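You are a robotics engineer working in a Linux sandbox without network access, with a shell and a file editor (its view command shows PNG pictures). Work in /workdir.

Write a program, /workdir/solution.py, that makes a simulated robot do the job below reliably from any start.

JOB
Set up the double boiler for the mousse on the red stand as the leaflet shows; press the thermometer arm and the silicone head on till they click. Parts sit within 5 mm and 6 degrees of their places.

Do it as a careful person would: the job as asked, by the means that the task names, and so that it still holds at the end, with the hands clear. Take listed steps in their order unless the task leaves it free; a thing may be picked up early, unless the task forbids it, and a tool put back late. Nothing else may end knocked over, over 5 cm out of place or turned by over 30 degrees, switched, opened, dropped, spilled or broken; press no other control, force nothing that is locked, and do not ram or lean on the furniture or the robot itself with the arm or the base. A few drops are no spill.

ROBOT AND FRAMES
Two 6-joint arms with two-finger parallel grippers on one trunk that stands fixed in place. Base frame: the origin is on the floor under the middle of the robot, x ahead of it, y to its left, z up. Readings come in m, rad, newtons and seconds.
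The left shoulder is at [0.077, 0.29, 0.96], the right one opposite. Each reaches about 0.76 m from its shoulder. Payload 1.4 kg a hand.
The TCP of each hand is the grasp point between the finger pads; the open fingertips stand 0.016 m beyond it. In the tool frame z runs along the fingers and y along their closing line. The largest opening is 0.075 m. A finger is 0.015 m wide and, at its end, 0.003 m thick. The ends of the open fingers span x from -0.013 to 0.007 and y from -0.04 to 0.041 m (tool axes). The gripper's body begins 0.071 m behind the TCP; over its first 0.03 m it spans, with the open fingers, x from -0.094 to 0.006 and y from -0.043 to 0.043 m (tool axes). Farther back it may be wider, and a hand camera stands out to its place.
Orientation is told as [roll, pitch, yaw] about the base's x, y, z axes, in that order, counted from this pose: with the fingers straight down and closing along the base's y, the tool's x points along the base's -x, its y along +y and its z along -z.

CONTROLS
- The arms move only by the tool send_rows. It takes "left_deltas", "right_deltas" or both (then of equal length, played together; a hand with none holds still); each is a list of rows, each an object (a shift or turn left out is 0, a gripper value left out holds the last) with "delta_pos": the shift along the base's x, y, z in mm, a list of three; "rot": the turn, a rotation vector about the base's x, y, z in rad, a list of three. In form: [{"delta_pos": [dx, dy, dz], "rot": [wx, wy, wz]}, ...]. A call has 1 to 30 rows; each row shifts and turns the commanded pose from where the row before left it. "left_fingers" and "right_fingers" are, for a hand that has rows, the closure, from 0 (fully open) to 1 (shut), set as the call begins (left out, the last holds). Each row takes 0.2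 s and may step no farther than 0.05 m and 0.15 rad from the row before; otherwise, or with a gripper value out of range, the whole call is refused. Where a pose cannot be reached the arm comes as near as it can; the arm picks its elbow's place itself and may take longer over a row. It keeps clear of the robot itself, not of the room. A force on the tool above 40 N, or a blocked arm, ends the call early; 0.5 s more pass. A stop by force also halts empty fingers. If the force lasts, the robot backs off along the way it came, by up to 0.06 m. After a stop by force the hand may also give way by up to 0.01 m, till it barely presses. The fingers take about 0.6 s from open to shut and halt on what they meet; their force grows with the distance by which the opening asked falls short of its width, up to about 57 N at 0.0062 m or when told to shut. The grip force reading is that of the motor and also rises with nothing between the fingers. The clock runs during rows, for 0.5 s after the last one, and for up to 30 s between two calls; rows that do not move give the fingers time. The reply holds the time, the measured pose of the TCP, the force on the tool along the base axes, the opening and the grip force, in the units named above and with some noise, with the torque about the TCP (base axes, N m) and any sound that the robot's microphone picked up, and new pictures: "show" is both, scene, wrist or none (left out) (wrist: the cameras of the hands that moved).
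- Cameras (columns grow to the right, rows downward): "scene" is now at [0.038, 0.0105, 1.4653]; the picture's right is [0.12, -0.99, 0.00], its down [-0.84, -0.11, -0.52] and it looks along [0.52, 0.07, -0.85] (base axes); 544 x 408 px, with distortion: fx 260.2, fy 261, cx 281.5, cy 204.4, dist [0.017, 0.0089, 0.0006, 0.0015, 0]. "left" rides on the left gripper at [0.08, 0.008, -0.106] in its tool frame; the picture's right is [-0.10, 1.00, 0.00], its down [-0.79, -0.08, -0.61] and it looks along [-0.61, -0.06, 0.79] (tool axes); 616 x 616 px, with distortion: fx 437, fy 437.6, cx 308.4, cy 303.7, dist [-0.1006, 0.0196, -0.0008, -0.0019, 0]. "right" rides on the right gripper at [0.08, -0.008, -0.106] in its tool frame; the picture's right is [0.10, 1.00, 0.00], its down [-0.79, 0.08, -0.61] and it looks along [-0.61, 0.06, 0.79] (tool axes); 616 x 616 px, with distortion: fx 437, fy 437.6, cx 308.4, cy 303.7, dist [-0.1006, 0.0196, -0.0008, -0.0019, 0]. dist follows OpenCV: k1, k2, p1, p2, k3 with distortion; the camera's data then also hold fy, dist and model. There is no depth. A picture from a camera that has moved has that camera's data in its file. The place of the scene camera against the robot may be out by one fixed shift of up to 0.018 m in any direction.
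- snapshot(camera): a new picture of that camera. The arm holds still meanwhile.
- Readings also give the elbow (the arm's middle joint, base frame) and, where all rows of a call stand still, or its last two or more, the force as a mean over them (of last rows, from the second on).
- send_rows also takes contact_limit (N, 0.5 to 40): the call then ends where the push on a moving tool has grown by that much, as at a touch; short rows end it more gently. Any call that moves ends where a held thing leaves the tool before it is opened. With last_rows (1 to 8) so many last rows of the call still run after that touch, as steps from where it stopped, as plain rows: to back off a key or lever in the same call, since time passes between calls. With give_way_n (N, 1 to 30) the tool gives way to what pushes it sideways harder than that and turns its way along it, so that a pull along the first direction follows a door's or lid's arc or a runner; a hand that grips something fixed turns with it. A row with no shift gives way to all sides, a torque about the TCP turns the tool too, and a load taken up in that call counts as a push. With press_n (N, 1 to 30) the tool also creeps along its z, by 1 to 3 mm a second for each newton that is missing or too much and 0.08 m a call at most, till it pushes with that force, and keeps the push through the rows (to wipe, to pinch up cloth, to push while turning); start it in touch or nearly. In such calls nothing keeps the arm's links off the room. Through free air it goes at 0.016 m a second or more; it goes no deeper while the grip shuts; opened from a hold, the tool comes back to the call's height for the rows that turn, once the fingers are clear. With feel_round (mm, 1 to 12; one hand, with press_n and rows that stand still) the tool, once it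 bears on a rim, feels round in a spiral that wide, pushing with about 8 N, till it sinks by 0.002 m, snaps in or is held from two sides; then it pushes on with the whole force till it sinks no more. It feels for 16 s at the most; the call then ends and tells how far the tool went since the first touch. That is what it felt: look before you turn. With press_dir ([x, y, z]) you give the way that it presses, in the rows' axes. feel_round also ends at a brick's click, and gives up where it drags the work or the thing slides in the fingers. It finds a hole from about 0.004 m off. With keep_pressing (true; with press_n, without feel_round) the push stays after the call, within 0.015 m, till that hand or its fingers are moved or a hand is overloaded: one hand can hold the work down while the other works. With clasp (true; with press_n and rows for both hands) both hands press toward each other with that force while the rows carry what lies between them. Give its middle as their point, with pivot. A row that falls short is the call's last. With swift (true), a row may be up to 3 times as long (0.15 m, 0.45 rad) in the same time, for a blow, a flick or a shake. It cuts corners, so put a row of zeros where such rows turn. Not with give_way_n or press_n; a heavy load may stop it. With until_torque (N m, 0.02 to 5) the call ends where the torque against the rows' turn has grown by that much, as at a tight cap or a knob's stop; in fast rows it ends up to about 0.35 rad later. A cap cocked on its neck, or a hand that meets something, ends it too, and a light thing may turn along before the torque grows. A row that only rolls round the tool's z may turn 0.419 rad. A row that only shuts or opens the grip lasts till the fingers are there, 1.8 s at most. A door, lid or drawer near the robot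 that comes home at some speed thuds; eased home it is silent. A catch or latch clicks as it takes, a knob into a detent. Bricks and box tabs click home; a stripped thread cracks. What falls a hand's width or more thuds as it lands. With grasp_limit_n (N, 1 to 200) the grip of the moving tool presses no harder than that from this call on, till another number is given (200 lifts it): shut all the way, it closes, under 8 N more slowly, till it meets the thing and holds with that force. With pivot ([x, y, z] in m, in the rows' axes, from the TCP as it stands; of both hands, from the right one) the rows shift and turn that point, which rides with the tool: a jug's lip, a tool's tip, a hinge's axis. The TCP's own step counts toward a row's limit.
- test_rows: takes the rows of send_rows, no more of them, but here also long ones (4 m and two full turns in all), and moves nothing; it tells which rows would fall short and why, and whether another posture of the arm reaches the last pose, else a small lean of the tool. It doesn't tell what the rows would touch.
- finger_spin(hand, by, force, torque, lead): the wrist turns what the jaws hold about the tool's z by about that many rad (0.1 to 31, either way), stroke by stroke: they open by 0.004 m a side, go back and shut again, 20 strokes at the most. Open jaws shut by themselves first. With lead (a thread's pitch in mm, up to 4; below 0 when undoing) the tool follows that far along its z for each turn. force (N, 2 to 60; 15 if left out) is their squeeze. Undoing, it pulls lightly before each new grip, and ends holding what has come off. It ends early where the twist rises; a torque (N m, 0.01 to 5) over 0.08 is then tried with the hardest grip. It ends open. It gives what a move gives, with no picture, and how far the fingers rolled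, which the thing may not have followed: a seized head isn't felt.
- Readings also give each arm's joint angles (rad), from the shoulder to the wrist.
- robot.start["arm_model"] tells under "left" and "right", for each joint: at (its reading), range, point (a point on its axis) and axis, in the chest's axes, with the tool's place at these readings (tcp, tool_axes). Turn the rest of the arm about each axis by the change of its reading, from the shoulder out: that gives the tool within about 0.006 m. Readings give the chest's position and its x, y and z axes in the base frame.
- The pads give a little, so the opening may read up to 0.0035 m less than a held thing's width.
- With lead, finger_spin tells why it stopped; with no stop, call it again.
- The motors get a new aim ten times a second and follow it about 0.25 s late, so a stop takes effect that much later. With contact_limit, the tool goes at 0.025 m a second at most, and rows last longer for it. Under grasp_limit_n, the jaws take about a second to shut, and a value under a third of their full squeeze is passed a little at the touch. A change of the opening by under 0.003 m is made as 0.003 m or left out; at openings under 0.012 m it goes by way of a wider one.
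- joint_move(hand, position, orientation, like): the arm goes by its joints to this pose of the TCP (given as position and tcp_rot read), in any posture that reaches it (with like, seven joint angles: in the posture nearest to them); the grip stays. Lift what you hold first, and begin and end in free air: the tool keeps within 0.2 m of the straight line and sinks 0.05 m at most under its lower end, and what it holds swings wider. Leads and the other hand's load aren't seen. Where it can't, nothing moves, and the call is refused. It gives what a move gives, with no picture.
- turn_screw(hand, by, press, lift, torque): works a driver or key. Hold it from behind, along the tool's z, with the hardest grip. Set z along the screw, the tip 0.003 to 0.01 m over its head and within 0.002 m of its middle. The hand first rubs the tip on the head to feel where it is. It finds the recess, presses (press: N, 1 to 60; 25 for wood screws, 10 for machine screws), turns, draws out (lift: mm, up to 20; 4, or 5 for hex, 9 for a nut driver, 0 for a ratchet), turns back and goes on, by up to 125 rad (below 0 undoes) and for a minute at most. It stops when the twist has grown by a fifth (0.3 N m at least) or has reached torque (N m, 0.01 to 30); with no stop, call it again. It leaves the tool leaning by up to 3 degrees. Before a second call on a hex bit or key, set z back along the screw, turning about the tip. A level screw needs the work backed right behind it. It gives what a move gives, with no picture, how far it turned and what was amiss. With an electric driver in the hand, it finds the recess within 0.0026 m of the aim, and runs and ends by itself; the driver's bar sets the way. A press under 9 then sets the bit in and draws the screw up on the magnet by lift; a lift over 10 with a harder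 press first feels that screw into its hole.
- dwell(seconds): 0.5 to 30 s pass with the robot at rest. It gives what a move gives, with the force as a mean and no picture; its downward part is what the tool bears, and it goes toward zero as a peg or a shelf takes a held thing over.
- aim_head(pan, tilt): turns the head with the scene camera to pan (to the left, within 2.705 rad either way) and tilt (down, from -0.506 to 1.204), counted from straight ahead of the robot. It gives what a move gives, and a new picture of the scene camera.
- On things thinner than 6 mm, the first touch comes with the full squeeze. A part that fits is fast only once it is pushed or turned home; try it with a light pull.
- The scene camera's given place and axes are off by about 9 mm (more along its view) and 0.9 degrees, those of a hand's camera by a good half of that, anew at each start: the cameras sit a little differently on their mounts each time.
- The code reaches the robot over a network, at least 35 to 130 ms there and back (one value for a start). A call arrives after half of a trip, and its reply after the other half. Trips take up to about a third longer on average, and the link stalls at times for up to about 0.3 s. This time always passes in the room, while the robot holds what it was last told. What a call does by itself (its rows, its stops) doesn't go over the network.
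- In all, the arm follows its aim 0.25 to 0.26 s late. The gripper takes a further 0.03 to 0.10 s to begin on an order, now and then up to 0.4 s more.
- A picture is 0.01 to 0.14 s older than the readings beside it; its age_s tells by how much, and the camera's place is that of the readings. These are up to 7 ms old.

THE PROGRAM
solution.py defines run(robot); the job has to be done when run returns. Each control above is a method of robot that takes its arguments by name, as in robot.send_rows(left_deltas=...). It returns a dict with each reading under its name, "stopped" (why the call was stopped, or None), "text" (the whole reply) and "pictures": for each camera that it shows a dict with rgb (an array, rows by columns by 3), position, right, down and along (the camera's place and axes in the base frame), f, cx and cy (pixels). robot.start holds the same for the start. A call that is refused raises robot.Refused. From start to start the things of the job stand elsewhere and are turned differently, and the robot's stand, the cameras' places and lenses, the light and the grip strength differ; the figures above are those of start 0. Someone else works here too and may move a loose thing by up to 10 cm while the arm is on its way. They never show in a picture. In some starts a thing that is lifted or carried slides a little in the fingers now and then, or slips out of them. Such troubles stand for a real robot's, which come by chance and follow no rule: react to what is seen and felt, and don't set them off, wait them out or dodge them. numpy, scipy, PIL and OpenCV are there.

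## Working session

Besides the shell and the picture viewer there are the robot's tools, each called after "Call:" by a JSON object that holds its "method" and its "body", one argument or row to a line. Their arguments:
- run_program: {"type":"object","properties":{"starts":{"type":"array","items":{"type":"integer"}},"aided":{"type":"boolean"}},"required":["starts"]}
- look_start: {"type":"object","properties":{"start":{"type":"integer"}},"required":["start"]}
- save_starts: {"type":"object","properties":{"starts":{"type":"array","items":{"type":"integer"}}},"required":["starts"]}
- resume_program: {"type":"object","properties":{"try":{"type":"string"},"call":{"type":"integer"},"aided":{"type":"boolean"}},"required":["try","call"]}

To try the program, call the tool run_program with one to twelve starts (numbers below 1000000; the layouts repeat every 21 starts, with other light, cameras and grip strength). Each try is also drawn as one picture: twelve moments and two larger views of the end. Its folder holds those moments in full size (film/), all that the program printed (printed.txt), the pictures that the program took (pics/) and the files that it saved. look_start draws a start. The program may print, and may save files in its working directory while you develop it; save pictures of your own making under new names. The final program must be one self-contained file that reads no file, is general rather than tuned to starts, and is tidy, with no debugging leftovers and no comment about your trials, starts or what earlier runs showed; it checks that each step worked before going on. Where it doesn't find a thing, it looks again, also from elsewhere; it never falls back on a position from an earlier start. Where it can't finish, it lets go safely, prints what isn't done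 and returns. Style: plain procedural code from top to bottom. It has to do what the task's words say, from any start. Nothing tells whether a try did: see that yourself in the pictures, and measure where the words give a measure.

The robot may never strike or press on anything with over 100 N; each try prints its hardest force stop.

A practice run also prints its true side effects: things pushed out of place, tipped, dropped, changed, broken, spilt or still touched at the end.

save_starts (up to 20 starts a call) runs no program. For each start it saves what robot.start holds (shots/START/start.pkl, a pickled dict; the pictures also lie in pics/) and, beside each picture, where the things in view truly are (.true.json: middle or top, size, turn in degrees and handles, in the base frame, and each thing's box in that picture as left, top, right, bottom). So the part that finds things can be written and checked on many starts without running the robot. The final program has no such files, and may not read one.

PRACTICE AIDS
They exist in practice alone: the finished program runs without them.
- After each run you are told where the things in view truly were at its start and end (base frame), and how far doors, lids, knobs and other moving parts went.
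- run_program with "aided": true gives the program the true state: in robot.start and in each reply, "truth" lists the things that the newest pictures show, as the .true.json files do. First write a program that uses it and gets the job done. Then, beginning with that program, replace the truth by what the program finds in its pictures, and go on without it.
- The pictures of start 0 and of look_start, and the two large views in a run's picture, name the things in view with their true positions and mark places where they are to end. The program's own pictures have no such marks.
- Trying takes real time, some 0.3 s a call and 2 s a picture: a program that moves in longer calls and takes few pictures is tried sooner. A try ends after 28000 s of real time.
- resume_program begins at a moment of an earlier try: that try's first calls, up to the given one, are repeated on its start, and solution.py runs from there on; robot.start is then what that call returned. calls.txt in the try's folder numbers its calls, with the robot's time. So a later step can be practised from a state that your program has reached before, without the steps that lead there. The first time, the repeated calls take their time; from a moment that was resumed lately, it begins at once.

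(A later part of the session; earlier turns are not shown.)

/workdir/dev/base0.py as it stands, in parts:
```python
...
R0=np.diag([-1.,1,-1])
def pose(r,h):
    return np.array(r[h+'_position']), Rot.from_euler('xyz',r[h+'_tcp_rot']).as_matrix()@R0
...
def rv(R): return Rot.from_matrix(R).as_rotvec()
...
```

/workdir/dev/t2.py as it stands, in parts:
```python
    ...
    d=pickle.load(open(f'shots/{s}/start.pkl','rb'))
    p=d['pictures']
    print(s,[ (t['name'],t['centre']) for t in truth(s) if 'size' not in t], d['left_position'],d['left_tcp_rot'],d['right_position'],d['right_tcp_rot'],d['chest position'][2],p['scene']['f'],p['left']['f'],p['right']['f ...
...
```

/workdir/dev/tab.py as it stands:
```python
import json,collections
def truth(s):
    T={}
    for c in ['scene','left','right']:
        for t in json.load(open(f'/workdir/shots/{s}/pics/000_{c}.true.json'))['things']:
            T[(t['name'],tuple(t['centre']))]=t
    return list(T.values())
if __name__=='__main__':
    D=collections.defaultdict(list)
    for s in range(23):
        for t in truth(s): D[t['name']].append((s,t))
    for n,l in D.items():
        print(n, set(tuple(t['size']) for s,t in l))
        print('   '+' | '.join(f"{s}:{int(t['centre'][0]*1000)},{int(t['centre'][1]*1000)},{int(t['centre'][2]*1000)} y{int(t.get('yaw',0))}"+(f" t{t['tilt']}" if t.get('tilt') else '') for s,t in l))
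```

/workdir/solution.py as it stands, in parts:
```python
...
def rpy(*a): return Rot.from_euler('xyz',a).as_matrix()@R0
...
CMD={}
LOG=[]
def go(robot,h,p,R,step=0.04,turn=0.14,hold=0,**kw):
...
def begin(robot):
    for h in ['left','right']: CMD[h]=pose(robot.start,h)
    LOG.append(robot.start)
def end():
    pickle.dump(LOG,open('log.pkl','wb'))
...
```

View /workdir/dev/v.jpg

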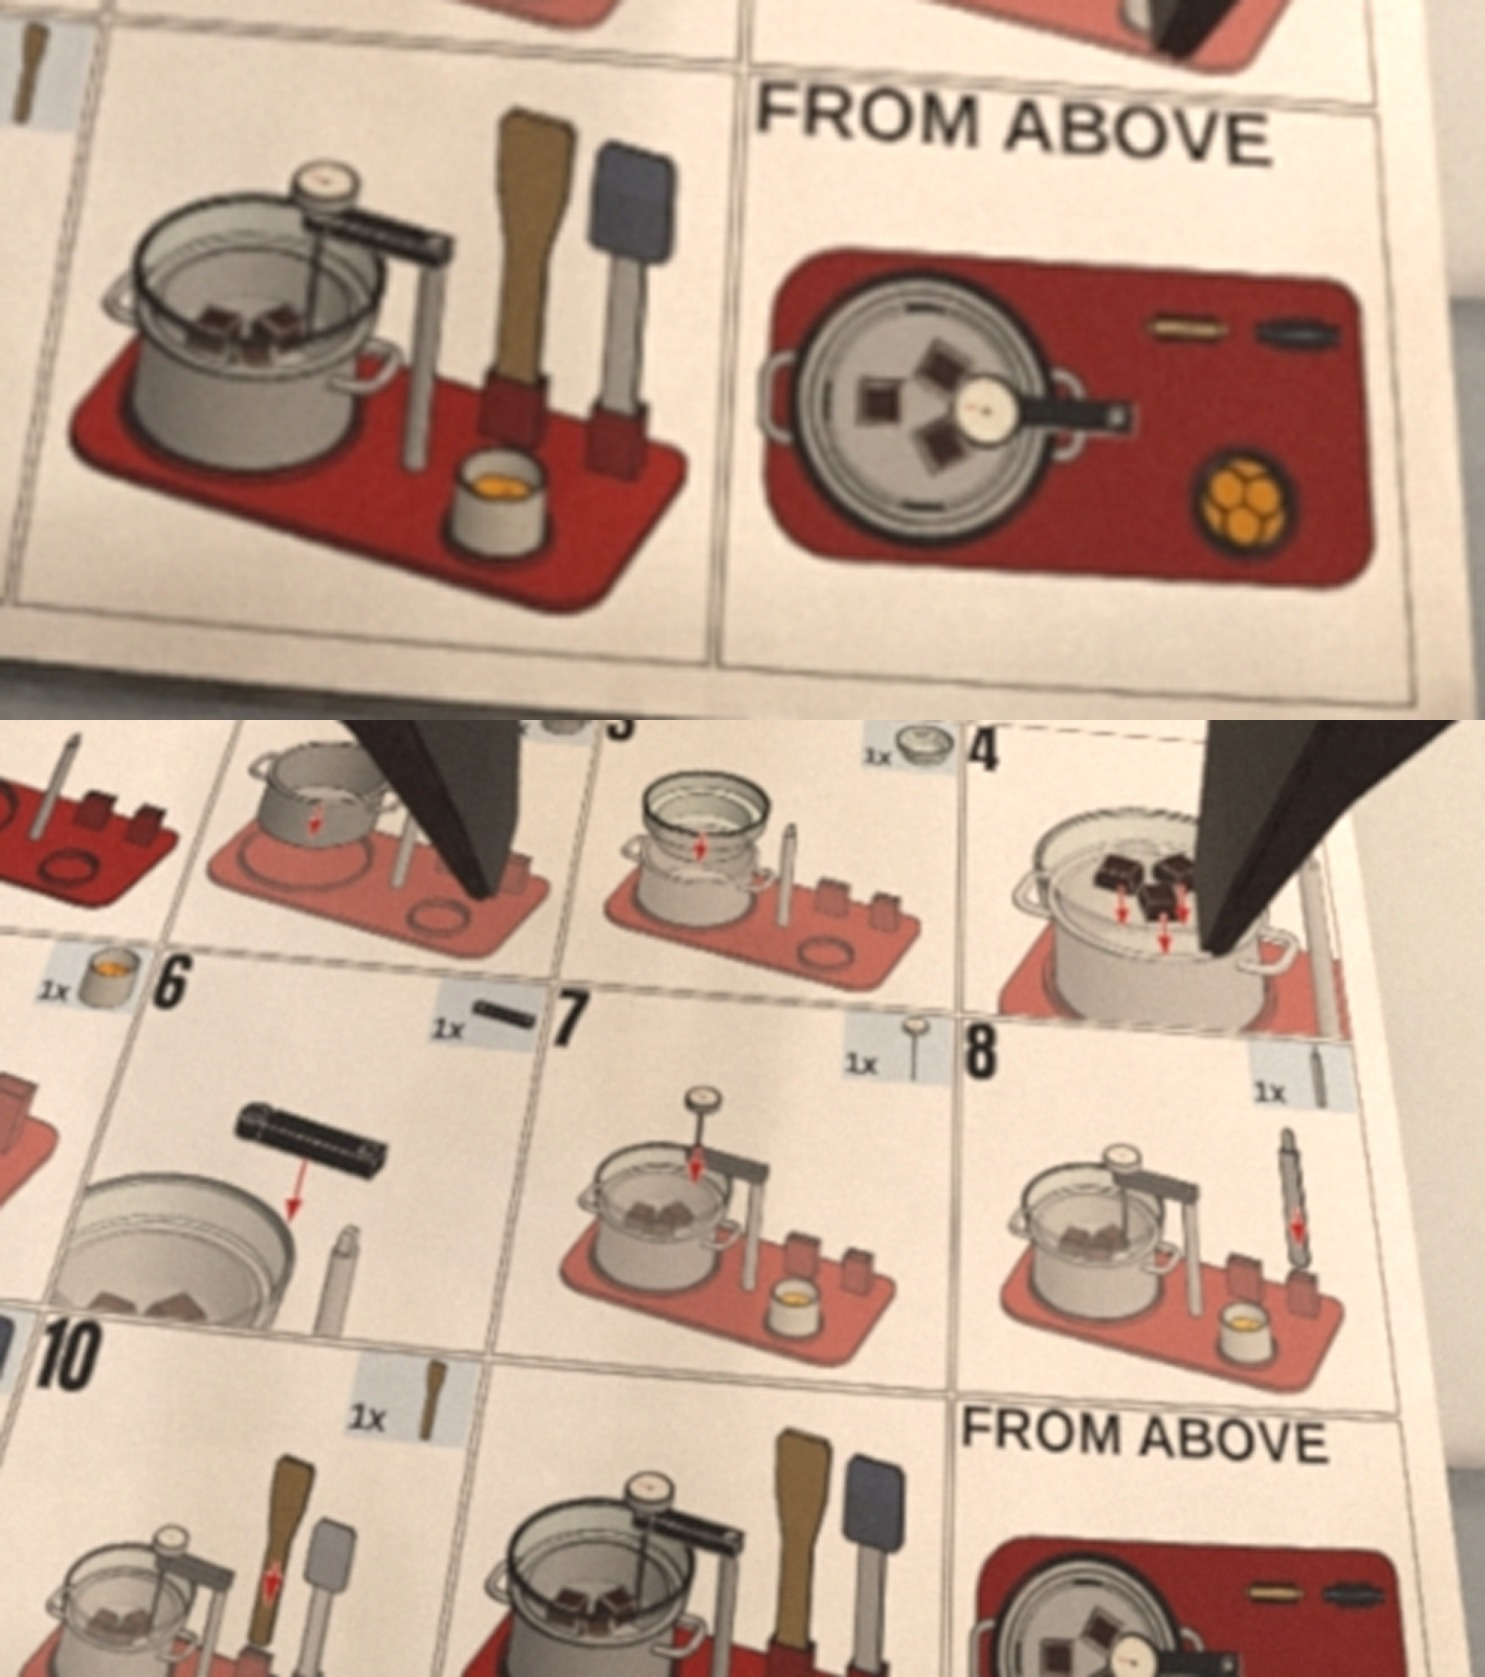

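```bash
cd /workdir
cat > dev/kin.py <<'E'
SIDE={'left':1.,'right':-1.}
QLO=np.array([-2.58,-1.536,0.035,-1.536,0.035,-2.059]);QHI=np.array([3.02,2.059,3.054,1.536,3.107,2.059])
L2=0.264;L3=np.hypot(0.06,0.245);B3=np.arctan2(0.06,0.245)
def rx(a):c,s=np.cos(a),np.sin(a);return np.array([[1,0,0],[0,c,-s],[0,s,c]])
def ry(a):c,s=np.cos(a),np.sin(a);return np.array([[c,0,s],[0,1,0],[-s,0,c]])
def rz(a):c,s=np.cos(a),np.sin(a);return np.array([[c,-s,0],[s,c,0],[0,0,1]])
def fk(h,q):
    s=SIDE[h]
    R=rz(-s*q[0]);p=np.array([0.06,0.3*s,0.96])+R@[0.02,0,0]
    R=R@ry(q[1]);p=p+R@[0,0,0.264]
    R=R@ry(q[2]);p=p+R@[-0.06,0,0.245]
    R=R@ry(q[3]);p=p+R@[0,0,0.074]
    R=R@rx(-s*(q[4]-np.pi/2))@rz(-s*q[5]);p=p+R@[0.044,0,0.1663]
    return p,R
def ik(h,p,R):
    s=SIDE[h]
    W=p-R@[0.044,0,0.1663]-[0.06,0.3*s,0.96]
    a=np.arctan2(W[1],W[0]);M=rz(-a)@R
    pitch=np.arctan2(M[0,2],M[2,2])%(2*np.pi);b=-np.arcsin(np.clip(M[1,2],-1,1));c=np.arctan2(M[1,0],M[1,1])
    u=np.hypot(W[0],W[1])-0.02-0.074*np.sin(pitch);v=W[2]-0.074*np.cos(pitch)
    k=(u*u+v*v-L2*L2-L3*L3)/(2*L2*L3)
    if abs(k)>1: return None
    e=np.arccos(k);q2=np.arctan2(u,v)-np.arctan2(L3*np.sin(e),L2+L3*np.cos(e))
    q=np.array([-s*a,q2,e+B3,pitch-q2-e-B3,np.pi/2-s*b,-s*c])
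    return q
def ok(q,m=0.05): return q is not None and (q>QLO+m).all() and (q<QHI-m).all() and q[2]>0.5
def qof(r,h): return np.delete(r[h+'_joint angles'],2)
def look_pose(h,target,dist,pitch,yaw,roll=0.,off=0.3):
    R=rz(yaw)@ry(-pitch)@R0@rz(roll)
    d=R@np.array([-np.sin(off),0,np.cos(off)])
    c=np.array(target)-d*dist
    return c-R@[0.08,0.008*SIDE[h],-0.106],R
E
cat dev/base0.py dev/kin.py > dev/b.py; cat > dev/t3.py <<'E'
from b import *
L=pickle.load(open('../runs/005_start1/log.pkl','rb'))
for r in L[::3]:
  for h in SIDE:
    p,R=pose(r,h);q=qof(r,h);p2,R2=fk(h,q)
    print(h,(p2-p)*1000,rv(R2@R.T)*1000,(ik(h,p,R)-q)*1000)
V=[('stand',[0.466,-0.052,0.75],0.36,0.45,0.3),('sock',[0.515,-0.155,0.78],0.16,0.1,0),('sock',[0.515,-0.155,0.77],0.19,0.5,0),('post',[0.466,-0.095,0.895],0.15,0.6,0.5),('post',[0.466,-0.095,0.895],0.07,1.2,0.),
('leaf',[0.665,-0.215,0.79],0.15,0.62,0.),
('therm',[0.53,-0.322,0.755],0.17,0.3,-0.5),('therm',[0.543,-0.28,0.755],0.15,0.3,0.),('arm',[0.434,-0.328,0.755],0.15,-0.2,0.1),('arm',[0.434,-0.328,0.755],0.16,0.5,1.5),('head',[0.337,-0.339,0.765],0.15,-0.3,0.1),('head',[0.31,-0.339,0.765],0.14,0.7,0.1),
('handle',[0.41,-0.43,0.765],0.27,0,0.1),('handle',[0.47,-0.42,0.765],0.15,-0.1,0.1),('handle',[0.33,-0.44,0.765],0.15,-0.3,0.1),('rest',[0.41,-0.40,0.765],0.3,0.4,-1.3),('choc',[0.33,-0.189,0.75],0.15,0.2,0.3)]
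for n,t,d,pi,y in V:
    p,R=look_pose('right',t,d,pi,y);q=ik('right',p,R);print(n,p,q,ok(q))
V=[('pot',[0.364,0.303,0.79],0.27,0,0),('pot',[0.364,0.303,0.79],0.25,0.6,0.3),('bowl',[0.582,0.264,0.78],0.25,0.4,0),('bowl',[0.582,0.264,0.78],0.22,0.7,0.7),('cup',[0.316,0.132,0.77],0.17,0.,-0.4),('cup',[0.316,0.132,0.77],0.16,0.6,-0.4),('stand',[0.466,0.0,0.75],0.3,0.3,-0.8)]
for n,t,d,pi,y in V:
    p,R=look_pose('left',t,d,pi,y);q=ik('left',p,R);print(n,p,q,ok(q))
E
cd dev; python3 t3.py
```

```text
left [-0.0496  0.1325 -0.0213] [-1.0285 -0.5725 -2.0246] [ 0.2922  1.2249 -1.618   1.4127  0.5714  2.3124]
right [-0.2908 -0.0918 -0.1989] [ 0.1712 -0.018   1.0329] [-0.2066  1.2416 -2.2164  1.0577  0.1481  0.8259]
left [-0.0543 -0.0049 -0.2255] [-1.1479 -0.406  -0.0001] [ 0.679   0.4959 -1.3476  1.1406  1.1664  0.708 ]
right [-0.2917 -0.3091 -0.1055] [0.2917 1.2717 0.0124] [ 1.0259 -1.107   0.4939 -0.4038 -0.8143  1.0319]
left [ 0.004   0.1424 -0.4201] [-0.9702  1.6045 -0.0032] [ 0.9473 -1.5436 -0.3253  0.177   0.7803  0.9676]
right [0.2336 0.4561 0.2581] [ 0.738 -1.08   1.537] [-0.3338 -0.2535  0.5524  1.2464  1.0649  0.6433]
left [0.2942 0.0828 0.1298] [-0.559  -2.3743 -0.0048] [ 0.638   0.9175 -0.0098  1.3992  0.7867  0.6583]
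right [-0.1992  0.2133  0.5083] [ 1.7368 -0.6658  0.9228] [-0.3005  1.7184 -1.2927  1.3993  0.8795  0.1467]
left [-0.0058 -0.0172  0.1298] [-0.573  -0.3744 -0.0054] [ 0.2905  0.2925  0.2731 -0.251   0.6028  0.3071]
right [-0.2735  0.4548 -0.3088] [0.1546 0.1505 0.6373] [-1.0277  0.9557 -3.1177  2.0603  0.1198 -0.4335]
stand [ 0.3421 -0.082   0.9528] [0.6932 0.0983 1.8458 0.7777 1.7382 0.3575] True
sock [ 0.5429 -0.147   0.8299] None False
sock [ 0.4997 -0.147   0.8477] [0.3665 0.57   1.6555 0.4445 1.7435 0.3249] True
post [ 0.4695 -0.084   0.9459] [ 0.4834  0.3649  1.5953  0.5814  1.5614 -0.0137] True
post [ 0.524  -0.087   0.9361] [ 0.5803  0.3522  2.0435 -0.3897  2.1071  0.2332] True
leaf [ 0.6724 -0.207   0.8411] [0.167  1.1841 0.6151 0.729  1.6676 0.1364] True
therm [ 0.5442 -0.3206  0.8177] [-0.036   0.845   1.2652  0.7616  1.7034  0.446 ] True
therm [ 0.5661 -0.272   0.8012] [0.0561 0.9536 1.1347 0.7538 1.5874 0.0536] True
arm [ 0.4754 -0.3158  0.7845] [-0.0167  1.1441  0.8988  1.2973  1.5939 -0.1144] True
arm [ 0.4265 -0.3212  0.8118] [-0.1695  0.5503  1.8128  0.8323  1.0735 -1.6831] True
head [ 0.3811 -0.3265  0.7901] [-0.0423  0.8427  1.5049  1.0911  1.6127 -0.136 ] True
head [ 0.3208 -0.3299  0.8111] [-0.1957 -0.1198  2.8324 -0.2492  1.3819 -0.2289] True
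handle [ 0.4094 -0.422   0.9169] [-0.2907  0.5572  1.3604  1.2241  1.5708 -0.3907] True
handle [ 0.5082 -0.4081  0.7986] [-0.1982  1.2849  0.5307  1.4216  1.6001 -0.2968] True
handle [ 0.3741 -0.4275  0.7901] [-0.2846  0.8709  1.4493  1.1007  1.6819 -0.369 ] True
rest [ 0.3968 -0.3224  0.928 ] [0.0028 0.2066 1.7901 1.0335 1.9558 1.2811] True
choc [ 0.354  -0.1732  0.7936] [0.4039 0.4065 2.1153 0.4208 1.5914 0.1019] True
pot [0.3642 0.295  0.9419] [0.0144 0.2991 1.6312 1.2113 1.5708 0.0144] True
pot [0.2995 0.2747 0.9031] [ 0.2255 -0.4316  2.5276  0.5112  1.858   0.4464] True
bowl [0.5359 0.256  0.9047] [0.0971 0.6263 1.3065 0.8105 1.6086 0.0895] True
bowl [0.5446 0.222  0.8693] [0.2846 0.633  1.5045 0.568  2.1373 0.8558] True
cup [0.3403 0.113  0.8264] [0.5666 0.5483 1.7521 0.8412 1.5708 0.1666] True
cup [0.3134 0.1244 0.8271] [ 0.6527  0.0292  2.5373 -0.01    1.7124  0.21  ] True
stand [0.4173 0.0386 0.92  ] [ 0.6288  0.5708  1.3177  0.9573  1.5204 -0.1637] True
```

```bash
cd /workdir; cat dev/b.py > solution.py; cat >> solution.py <<'E'
def hop(robot,h,p,R,z=0.95,**kw):
    p0,Ra=CMD[h]
    def up(p,R):
        for zz in np.arange(max(z,p[2]),p[2]-0.011,-0.01):
            if ok(ik(h,np.array([p[0],p[1],zz]),R)): break
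        return np.array([p[0],p[1],max(zz,p[2])])
    go(robot,h,up(p0,Ra),Ra);go(robot,h,up(p,R),R)
    return go(robot,h,p,R,hold=3,**kw)
def run(robot):
    begin(robot)
    r=go(robot,'left',[0.3,0.33,1.0],rpy(0,0,0))
    V=[('stand',[0.466,-0.052,0.75],0.36,0.45,0.3),('sock',[0.515,-0.175,0.78],0.16,0.3,0),('post',[0.466,-0.095,0.895],0.15,0.6,0.5),('post',[0.466,-0.095,0.895],0.085,1.2,0.),
('leaf',[0.655,-0.215,0.79],0.165,0.62,0.),
('therm',[0.55,-0.302,0.755],0.2,0.3,-0.5),('therm',[0.543,-0.25,0.755],0.16,0.3,0.),('arm',[0.424,-0.318,0.755],0.18,-0.15,0.1),('arm',[0.41,-0.328,0.755],0.17,0.5,1.5),('head',[0.337,-0.339,0.765],0.165,-0.3,0.1),('head',[0.31,-0.339,0.765],0.14,0.7,0.1),
('handle',[0.41,-0.43,0.765],0.27,0,0.1),('handle',[0.47,-0.43,0.765],0.16,-0.05,0.1),('handle',[0.33,-0.44,0.765],0.165,-0.3,0.1),('rest',[0.41,-0.40,0.765],0.3,0.4,-1.3),('choc',[0.33,-0.189,0.75],0.15,0.2,0.3)]
    for n,t,d,pi,y in V:
        p,R=look_pose('right',t,d,pi,y);r=hop(robot,'right',p,R,show='wrist');r['tag']=n
    hop(robot,'right',np.array([0.25,-0.4,1.0]),rpy(0,0,0))
    V=[('pot',[0.364,0.303,0.79],0.27,0,0),('pot',[0.364,0.303,0.79],0.25,0.6,0.3),('bowl',[0.582,0.264,0.78],0.25,0.4,0),('bowl',[0.582,0.264,0.78],0.22,0.7,0.7),('cup',[0.316,0.132,0.77],0.17,0.,-0.4),('cup',[0.316,0.132,0.77],0.16,0.6,-0.4),('stand',[0.466,0.0,0.75],0.3,0.3,-0.8),('stand',[0.5,-0.12,0.79],0.3,0.9,-1.0)]
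    for n,t,d,pi,y in V:
        p,R=look_pose('left',t,d,pi,y);r=hop(robot,'left',p,R,show='wrist');r['tag']=n
    p,R=look_pose('left',[0.3,-0.15,1.0],0.33,1.27,-1.57);hop(robot,'left',p,R)
    for o,f in [([0,0,0],0),([0,0,-1.57],0),([0,0,1.57],0),([0,0,1.57],1),([0,0,1.57],.7),([0,0,1.57],.4)]:
        r=go(robot,'right',[0.3,-0.15,0.93],rpy(*o),hold=4,right_fingers=f,show='both');r['tag']='grip'
        r=robot.snapshot(camera='left');r['tag']='grip';LOG.append(r)
    end()
E
cat > dev/mont.py <<'E'
import sys,pickle,cv2,numpy as np,glob
def pics(run):
    L=pickle.load(open(glob.glob(f'/workdir/runs/{int(run):03d}_*/log.pkl')[0],'rb'))
    return [(r,c,p) for r in L for c,p in r['pictures'].items()]
def grid(ims,n,name='/workdir/dev/v.jpg',scale=1):
    H=max(m.shape[0] for m in ims);W=max(m.shape[1] for m in ims)
    ims=[cv2.copyMakeBorder(m,0,H-m.shape[0],0,W-m.shape[1],0) for m in ims]
    while len(ims)%n: ims.append(ims[0]*0)
    g=np.vstack([np.hstack(ims[i:i+n]) for i in range(0,len(ims),n)])
    if scale!=1: g=cv2.resize(g,None,fx=scale,fy=scale,interpolation=cv2.INTER_AREA if scale<1 else cv2.INTER_CUBIC)
    cv2.imwrite(name,g[:,:,::-1],[1,92])
if __name__=='__main__':
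    P=pics(sys.argv[1]);ims=[]
    for i in eval(sys.argv[2]):
        r,c,p=P[i];m=np.ascontiguousarray(p['rgb'] if c=='scene' else p['rgb'][::-1,::-1])
        m=(255*(m/255.)**0.7).astype('uint8')
        cv2.putText(m,f"{i} {c} {r.get('tag','')}",(5,25),0,0.7,(255,255,0),2);ims.append(m)
    grid(ims,int(sys.argv[3]),scale=float(sys.argv[4]) if len(sys.argv)>4 else 1,name=sys.argv[5] if len(sys.argv)>5 else '/workdir/dev/v.jpg');print(len(P))
E
```

```text
(no output)
```

Call:
{"method": "run_program", "body": {
  "starts": [1],
  "aided": true
}}

```text
start 1: the program ran to its end; ended at 135 s after 91 calls; force stops 1, the hardest at 40 N; side effects: none; picture: runs/006_start1/film.png
truly, at the start (base frame, m): pot stand middle [0.466, -0.052, 0.821], turned -91.0 degrees; small steel pot middle [0.364, 0.303, 0.776], turned 79.0 degrees; small glass bowl middle [0.582, 0.264, 0.773], turned -170.0 degrees; chocolate chunk middle [0.32, -0.027, 0.756], turned -162.0 degrees; chocolate chunk middle [0.311, 0.055, 0.752], turned -115.0 degrees; chocolate chunk middle [0.33, -0.189, 0.748], turned 83.0 degrees; yolk cup middle [0.316, 0.132, 0.761], turned 33.0 degrees; beech spatula middle [0.413, -0.462, 0.763], turned -84.0 degrees; spatula handle middle [0.41, -0.402, 0.764], turned -84.0 degrees; dial thermometer middle [0.543, -0.322, 0.755], turned -178.0 degrees; silicone head middle [0.337, -0.339, 0.765], turned -84.0 degrees; thermometer arm middle [0.434, -0.328, 0.755], turned -174.0 degrees; chocolate platter middle [0.323, -0.05, 0.744], turned -90.0 degrees; utensil rest middle [0.415, -0.393, 0.793], turned -84.0 degrees; door lever middle [0.139, 0.472, 1.021], turned to -0.0 degrees (shut 0.0, open 40.0)
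truly, at the end (base frame, m): pot stand middle [0.466, -0.052, 0.821], turned -91.0 degrees; small steel pot middle [0.364, 0.303, 0.776], turned 79.0 degrees; small glass bowl middle [0.582, 0.264, 0.773], turned -170.0 degrees; chocolate chunk middle [0.32, -0.027, 0.756], turned -162.0 degrees; chocolate chunk middle [0.311, 0.055, 0.752], turned -115.0 degrees; chocolate chunk middle [0.33, -0.189, 0.748], turned 83.0 degrees; yolk cup middle [0.316, 0.132, 0.761], turned 33.0 degrees; beech spatula middle [0.413, -0.462, 0.763], turned -84.0 degrees; spatula handle middle [0.41, -0.402, 0.764], turned -84.0 degrees; silicone head middle [0.337, -0.339, 0.765], turned -84.0 degrees; thermometer arm middle [0.434, -0.328, 0.755], turned -174.0 degrees; chocolate platter middle [0.323, -0.05, 0.744], turned -90.0 degrees; utensil rest middle [0.415, -0.393, 0.793], turned -84.0 degrees; door lever middle [0.139, 0.472, 1.021], turned to -0.0 degrees (shut 0.0, open 40.0)
truly, parts that move: door lever turns from 0 (shut) to 40 (open) degrees: -0 at the start, -0 to -0 on the way, -0 at the end
[0.646, 0.044, 0.0, 2.517, 0.007, 1.698, 0.213]
left t 106.7 cmd [0.3134 0.1244 0.95  ] err [ 7.3119 -4.6186 -8.7   ] [-0.8293  0.0966  0.136 ] F [0.5, 1.2, -1.5] q [0.642, -0.182, 0.0, 2.213, 0.518, 1.696, 0.211]
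left t 108.0 cmd [0.4173 0.0386 0.95  ] err [13.4843 -4.7447 -1.9   ] [-1.7115 -2.9781  2.9311] F [-1.5, 2.3, -1.8] q [0.623, 0.564, 0.0, 1.225, 0.995, 1.541, -0.122]
left t 109.4 cmd [0.4173 0.0386 0.92  ] err [4.0843 1.5553 4.5234] [ 0.1832 -0.5112  1.1847] F [1.0, -1.0, 1.7] q [0.623, 0.576, 0.0, 1.292, 0.972, 1.532, -0.152]
left t 110.2 cmd [0.4173 0.0386 0.95  ] err [ 1.8843  2.8553 -9.9   ] [0.5549 0.0093 1.1485] F [-3.9, 2.2, -2.0] q [0.623, 0.572, 0.0, 1.234, 1.044, 1.532, -0.15]
left t 111.8 cmd [ 0.4139 -0.0008  0.95  ] err [ -5.8247   8.0522 -22.3   ] [4.3565 4.5906 1.8178] F [4.0, -2.9, -0.5] q [0.628, 0.246, 0.0, 1.916, 0.22, 1.316, -0.227]
left t 113.4 cmd [ 0.4139 -0.0008  0.8955] err [ 1.1753 -0.4478  1.2172] [0.6793 0.5313 0.9994] F [-0.1, 0.1, 3.0] q [0.628, 0.295, 0.0, 2.047, -0.056, 1.299, -0.229]
left t 114.3 cmd [ 0.4139 -0.0008  0.95  ] err [  2.8753  -1.3478 -16.    ] [0.584  0.4679 0.8847] F [-1.1, 0.0, -1.6] q [0.627, 0.237, 0.0, 1.958, 0.091, 1.297, -0.23]
left t 115.9 cmd [0.2918 0.0551 1.0453] err [12.9633 -2.0503 -2.0651] [ 2.0101 -0.7943  3.0791] F [2.0, -1.3, 2.6] q [0.419, -0.274, 0.0, 2.206, 0.288, 0.576, -0.581]
left t 117.3 cmd [0.2918 0.0551 1.0453] err [ 4.3633 -1.5503 -2.2651] [ 1.2609 -0.1189  0.6682] F [3.3, -1.1, 1.9] q [0.414, -0.276, 0.0, 2.206, 0.321, 0.529, -0.613]
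right t 120.0 cmd [ 0.3  -0.15  0.93] err [-33.  -36.5  19.4] [ -6.8957   3.595  -14.3026] F [-4.5, -2.2, -1.3] q [0.431, 0.106, 0.0, 1.852, 1.302, 1.639, 0.686]
right t 123.1 cmd [ 0.3  -0.15  0.93] err [-26.  -31.8  18.5] [ 2.2768  6.6601 -9.4541] F [2.9, 1.2, 1.2] q [0.288, -0.105, 0.0, 2.061, 1.279, 1.492, 2.019]
right t 129.1 cmd [ 0.3  -0.15  0.93] err [-25.4 -30.8  18.4] [ -3.5962  -5.1932 -12.7913] F [3.0, 2.7, 0.9] q [0.689, 0.01, 0.0, 1.955, 1.159, 1.681, -0.656]
right t 131.2 cmd [ 0.3  -0.15  0.93] err [-25.9 -30.4  18. ] [ -3.7032  -5.2459 -12.4975] F [2.7, 1.9, 0.6] q [0.693, 0.01, 0.0, 1.957, 1.157, 1.681, -0.66]
right t 133.0 cmd [ 0.3  -0.15  0.93] err [-25.9 -30.5  18.3] [ -3.5892  -5.2588 -12.5034] F [4.0, 1.8, 0.6] q [0.693, 0.007, 0.0, 1.957, 1.157, 1.681, -0.66]
right t 134.8 cmd [ 0.3  -0.15  0.93] err [-26.  -30.5  18.2] [ -3.5892  -5.2588 -12.5034] F [3.3, 2.1, 1.2] q [0.695, 0.007, 0.0, 1.958, 1.157, 1.681, -0.66]
```

```bash
cd /workdir; ls runs; python3 dev/mont.py 6 "range(3,12)" 3; python3 dev/mont.py 6 "range(12,21)" 3 1 dev/v2.jpg
```

```text
002_start1
004_start1
005_start1
006_start1
45
45
```

View /workdir/dev/v.jpg

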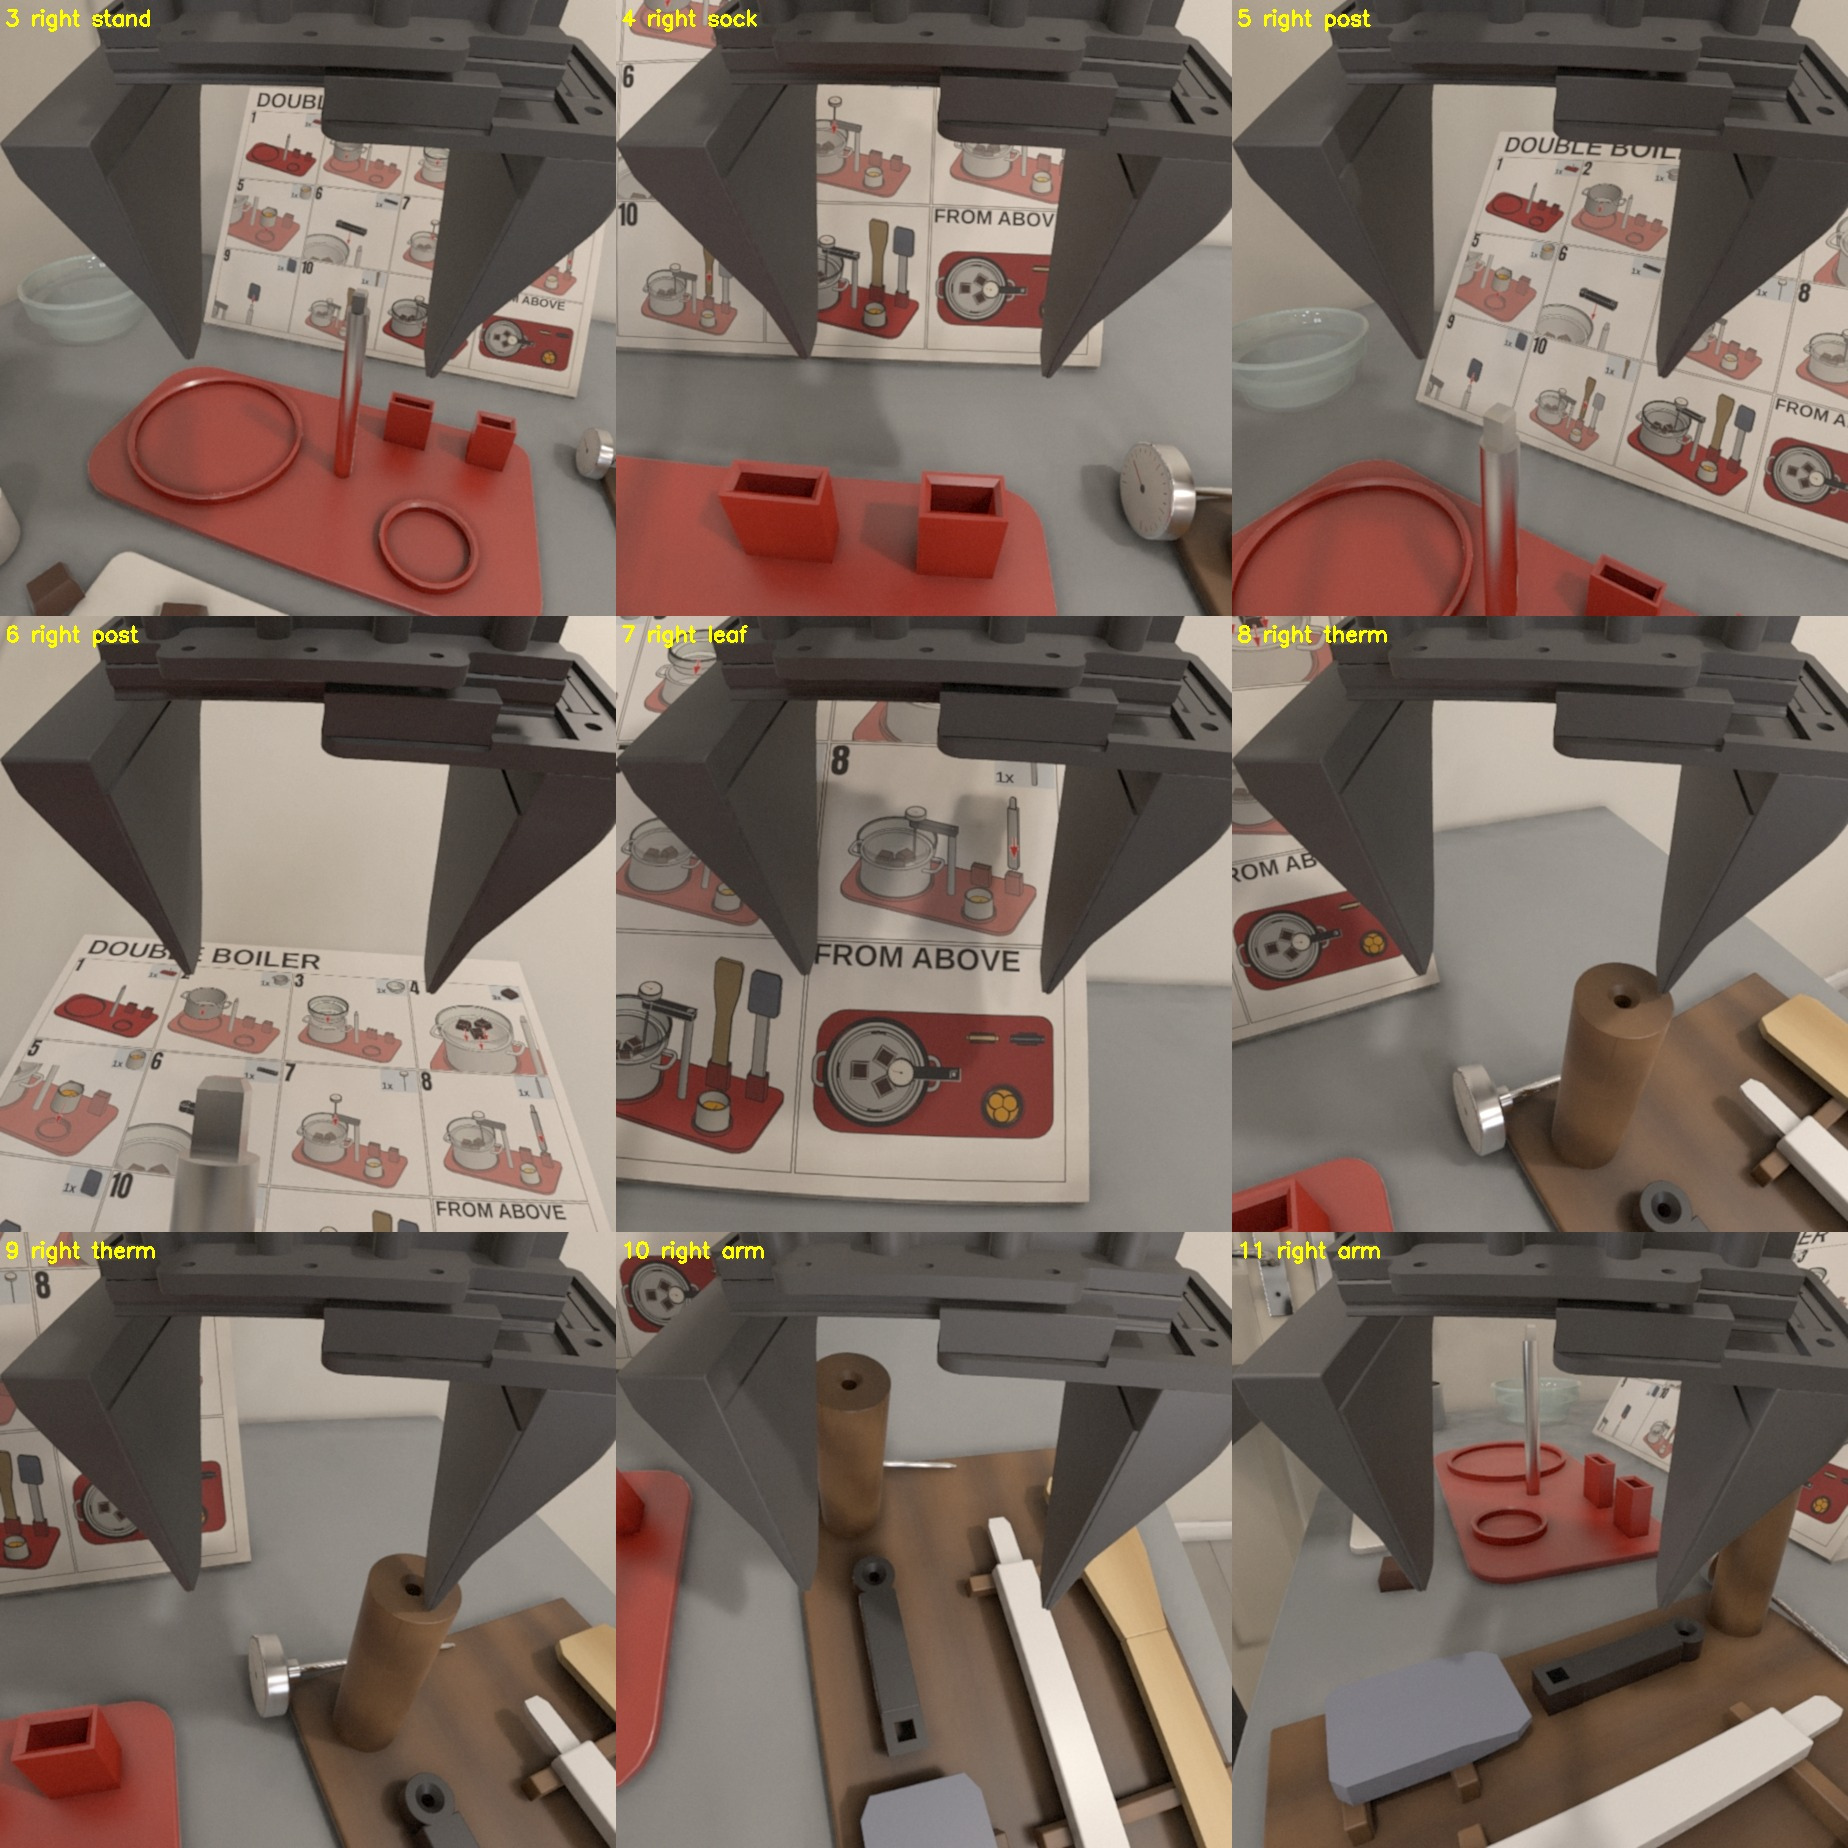

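View /workdir/dev/v2.jpg

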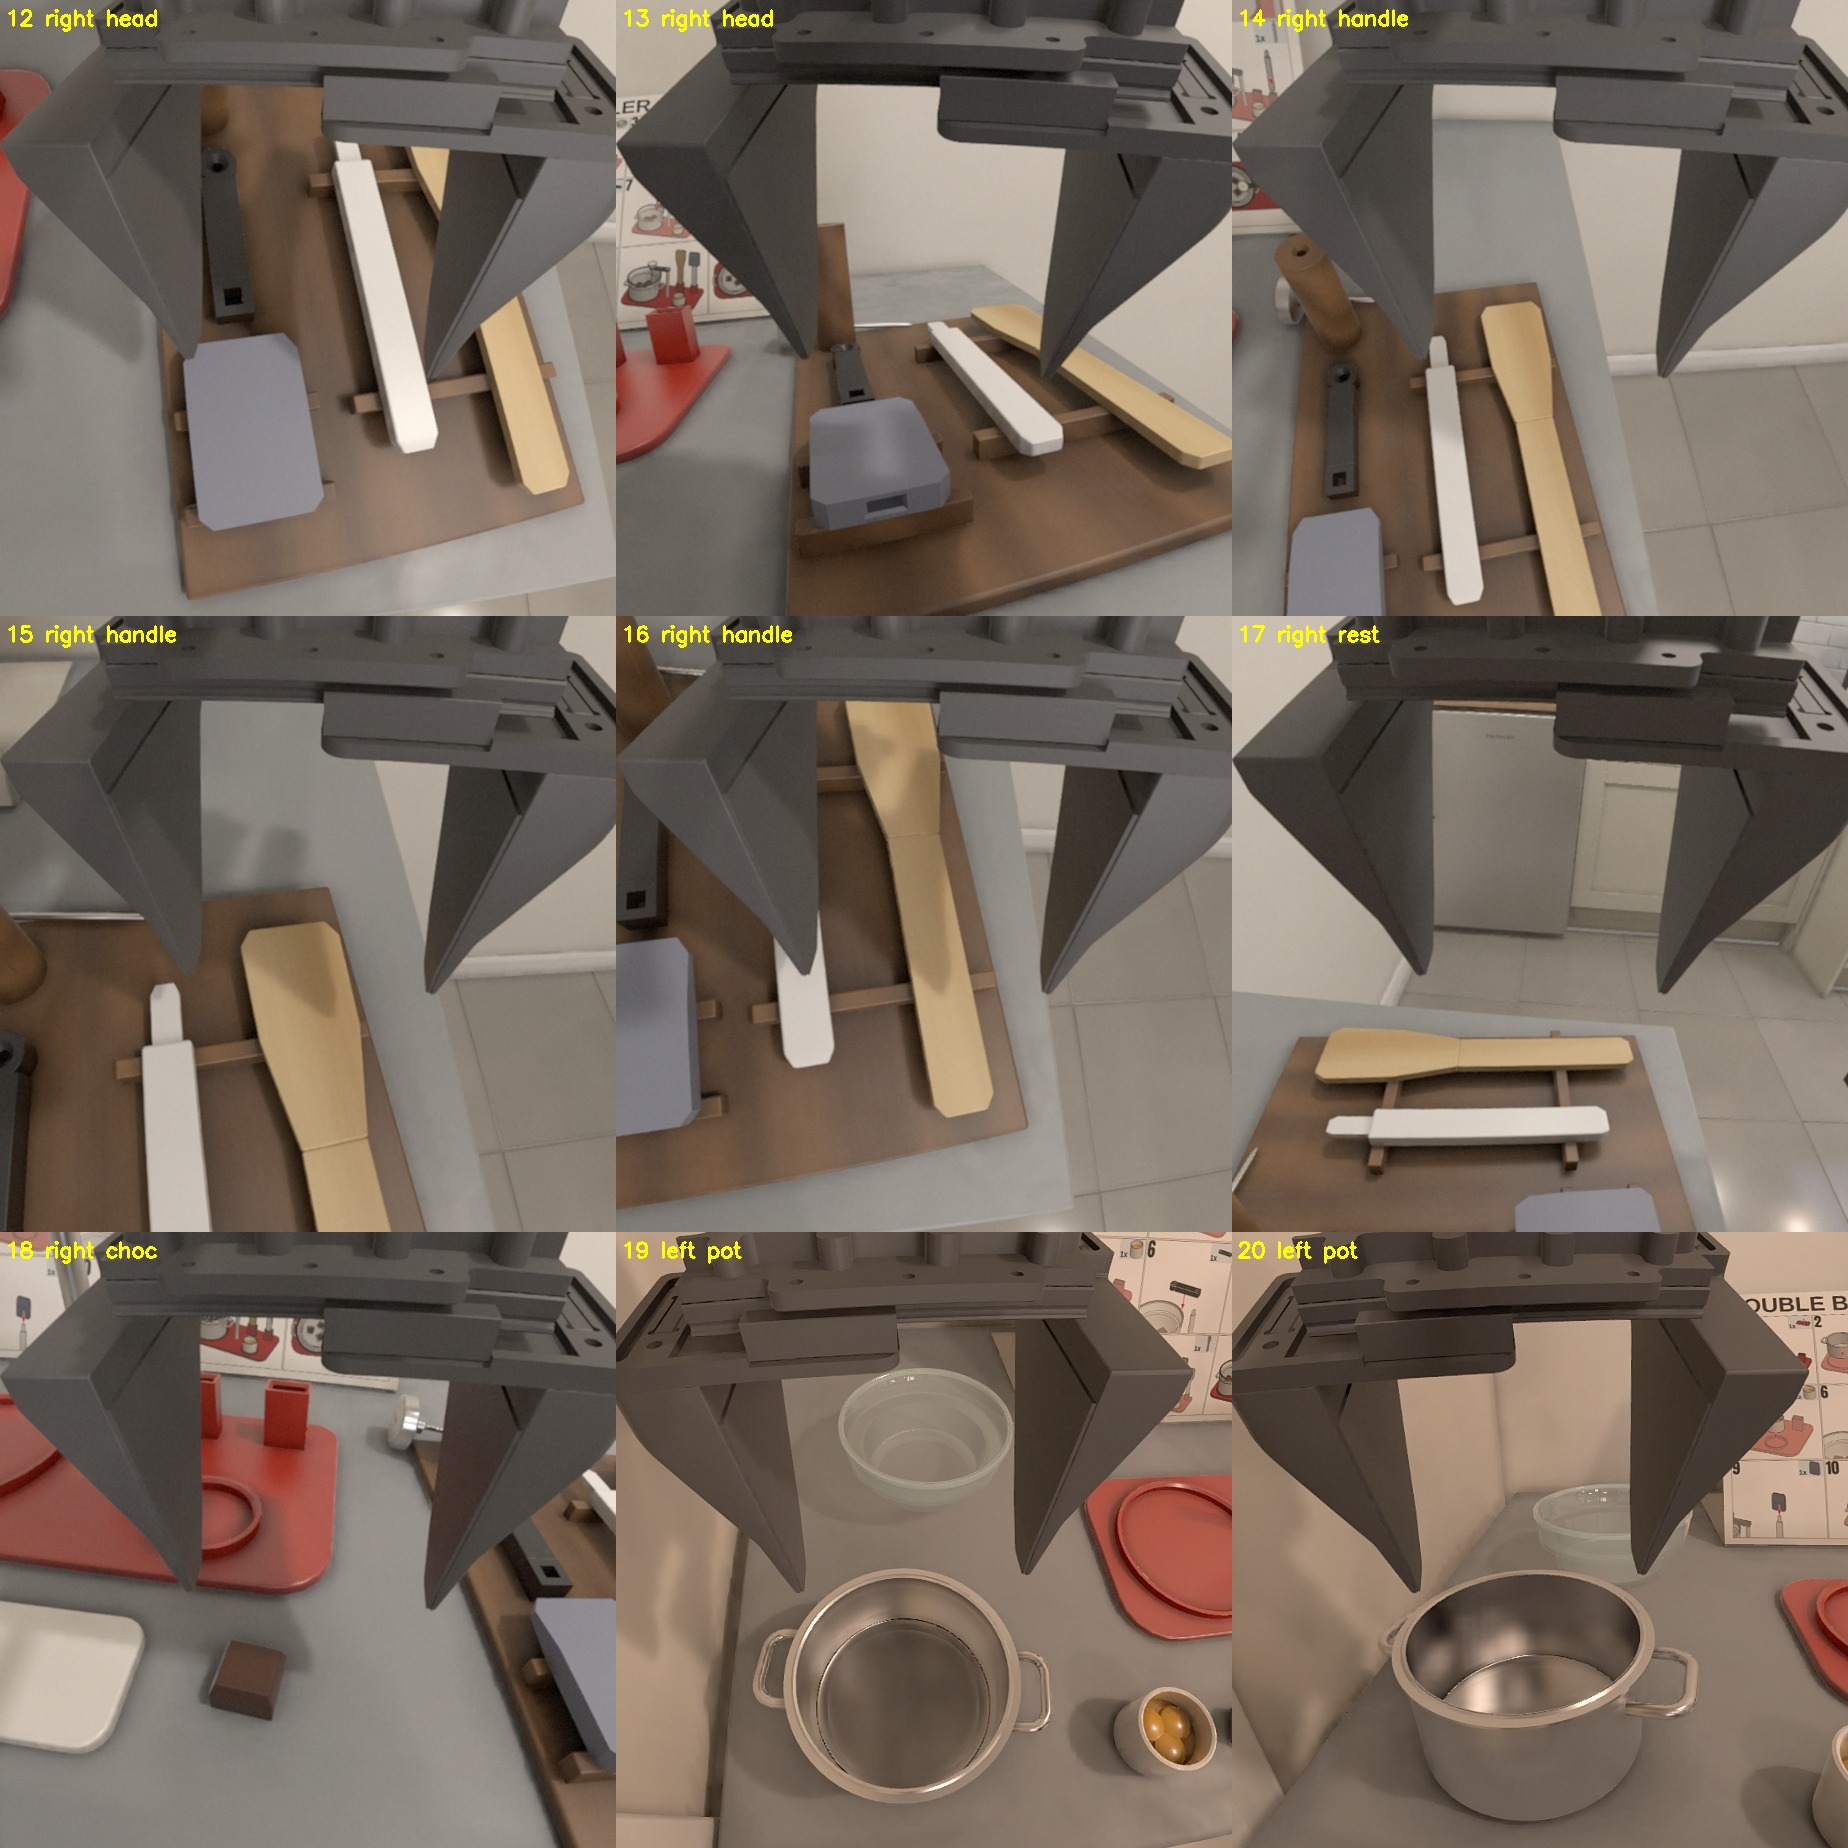

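```bash
cd /workdir; grep -B2 -A3 STOP runs/006_start1/printed.txt; python3 dev/mont.py 6 "[21,22,24,25,26,29,32,35,38]" 3
```

```text
right t 22.4 cmd [ 0.6504 -0.207   0.92  ] err [13.1743 -1.5    13.9   ] [ 0.7032 -4.4801 -1.1214] F [-3.9, 0.1, 0.5] q [0.169, 1.005, 0.0, 0.628, 0.819, 1.681, 0.152]
right t 24.1 cmd [ 0.5493 -0.2925  0.95  ] err [  5.5073  -0.0024 -11.9   ] [ 0.1719 -0.0264  1.4258] F [9.6, -0.2, 1.6] q [0.021, 0.873, 0.0, 0.731, 1.272, 1.707, 0.478]
STOP stopped in row 5 (right hand): the force on the tool passed its limit at 40 N (the readings are from after the stop); the commanded pose is now the measured one
right t 25.4 cmd [ 0.5493 -0.2925  0.8424] err [-16.9927  -0.1024  21.4569] [0.1475 4.1439 0.531 ] F [-7.1, 0.3, -0.8] q [0.021, 0.826, 0.0, 1.105, 1.019, 1.712, 0.492]
right t 26.6 cmd [ 0.5493 -0.2925  0.95  ] err [-5.2927  0.7976 28.5   ] [0.199  0.0228 0.6236] F [-5.9, 0.4, -1.1] q [0.023, 0.89, 0.0, 0.531, 1.457, 1.712, 0.494]
right t 27.6 cmd [ 0.5604 -0.242   0.95  ] err [-21.1093 -32.9     26.4   ] [ -0.9961   1.7936 -18.7618] F [-8.2, -0.8, -3.5] q [0.061, 0.916, 0.0, 0.489, 1.491, 1.693, 0.37]
45
```

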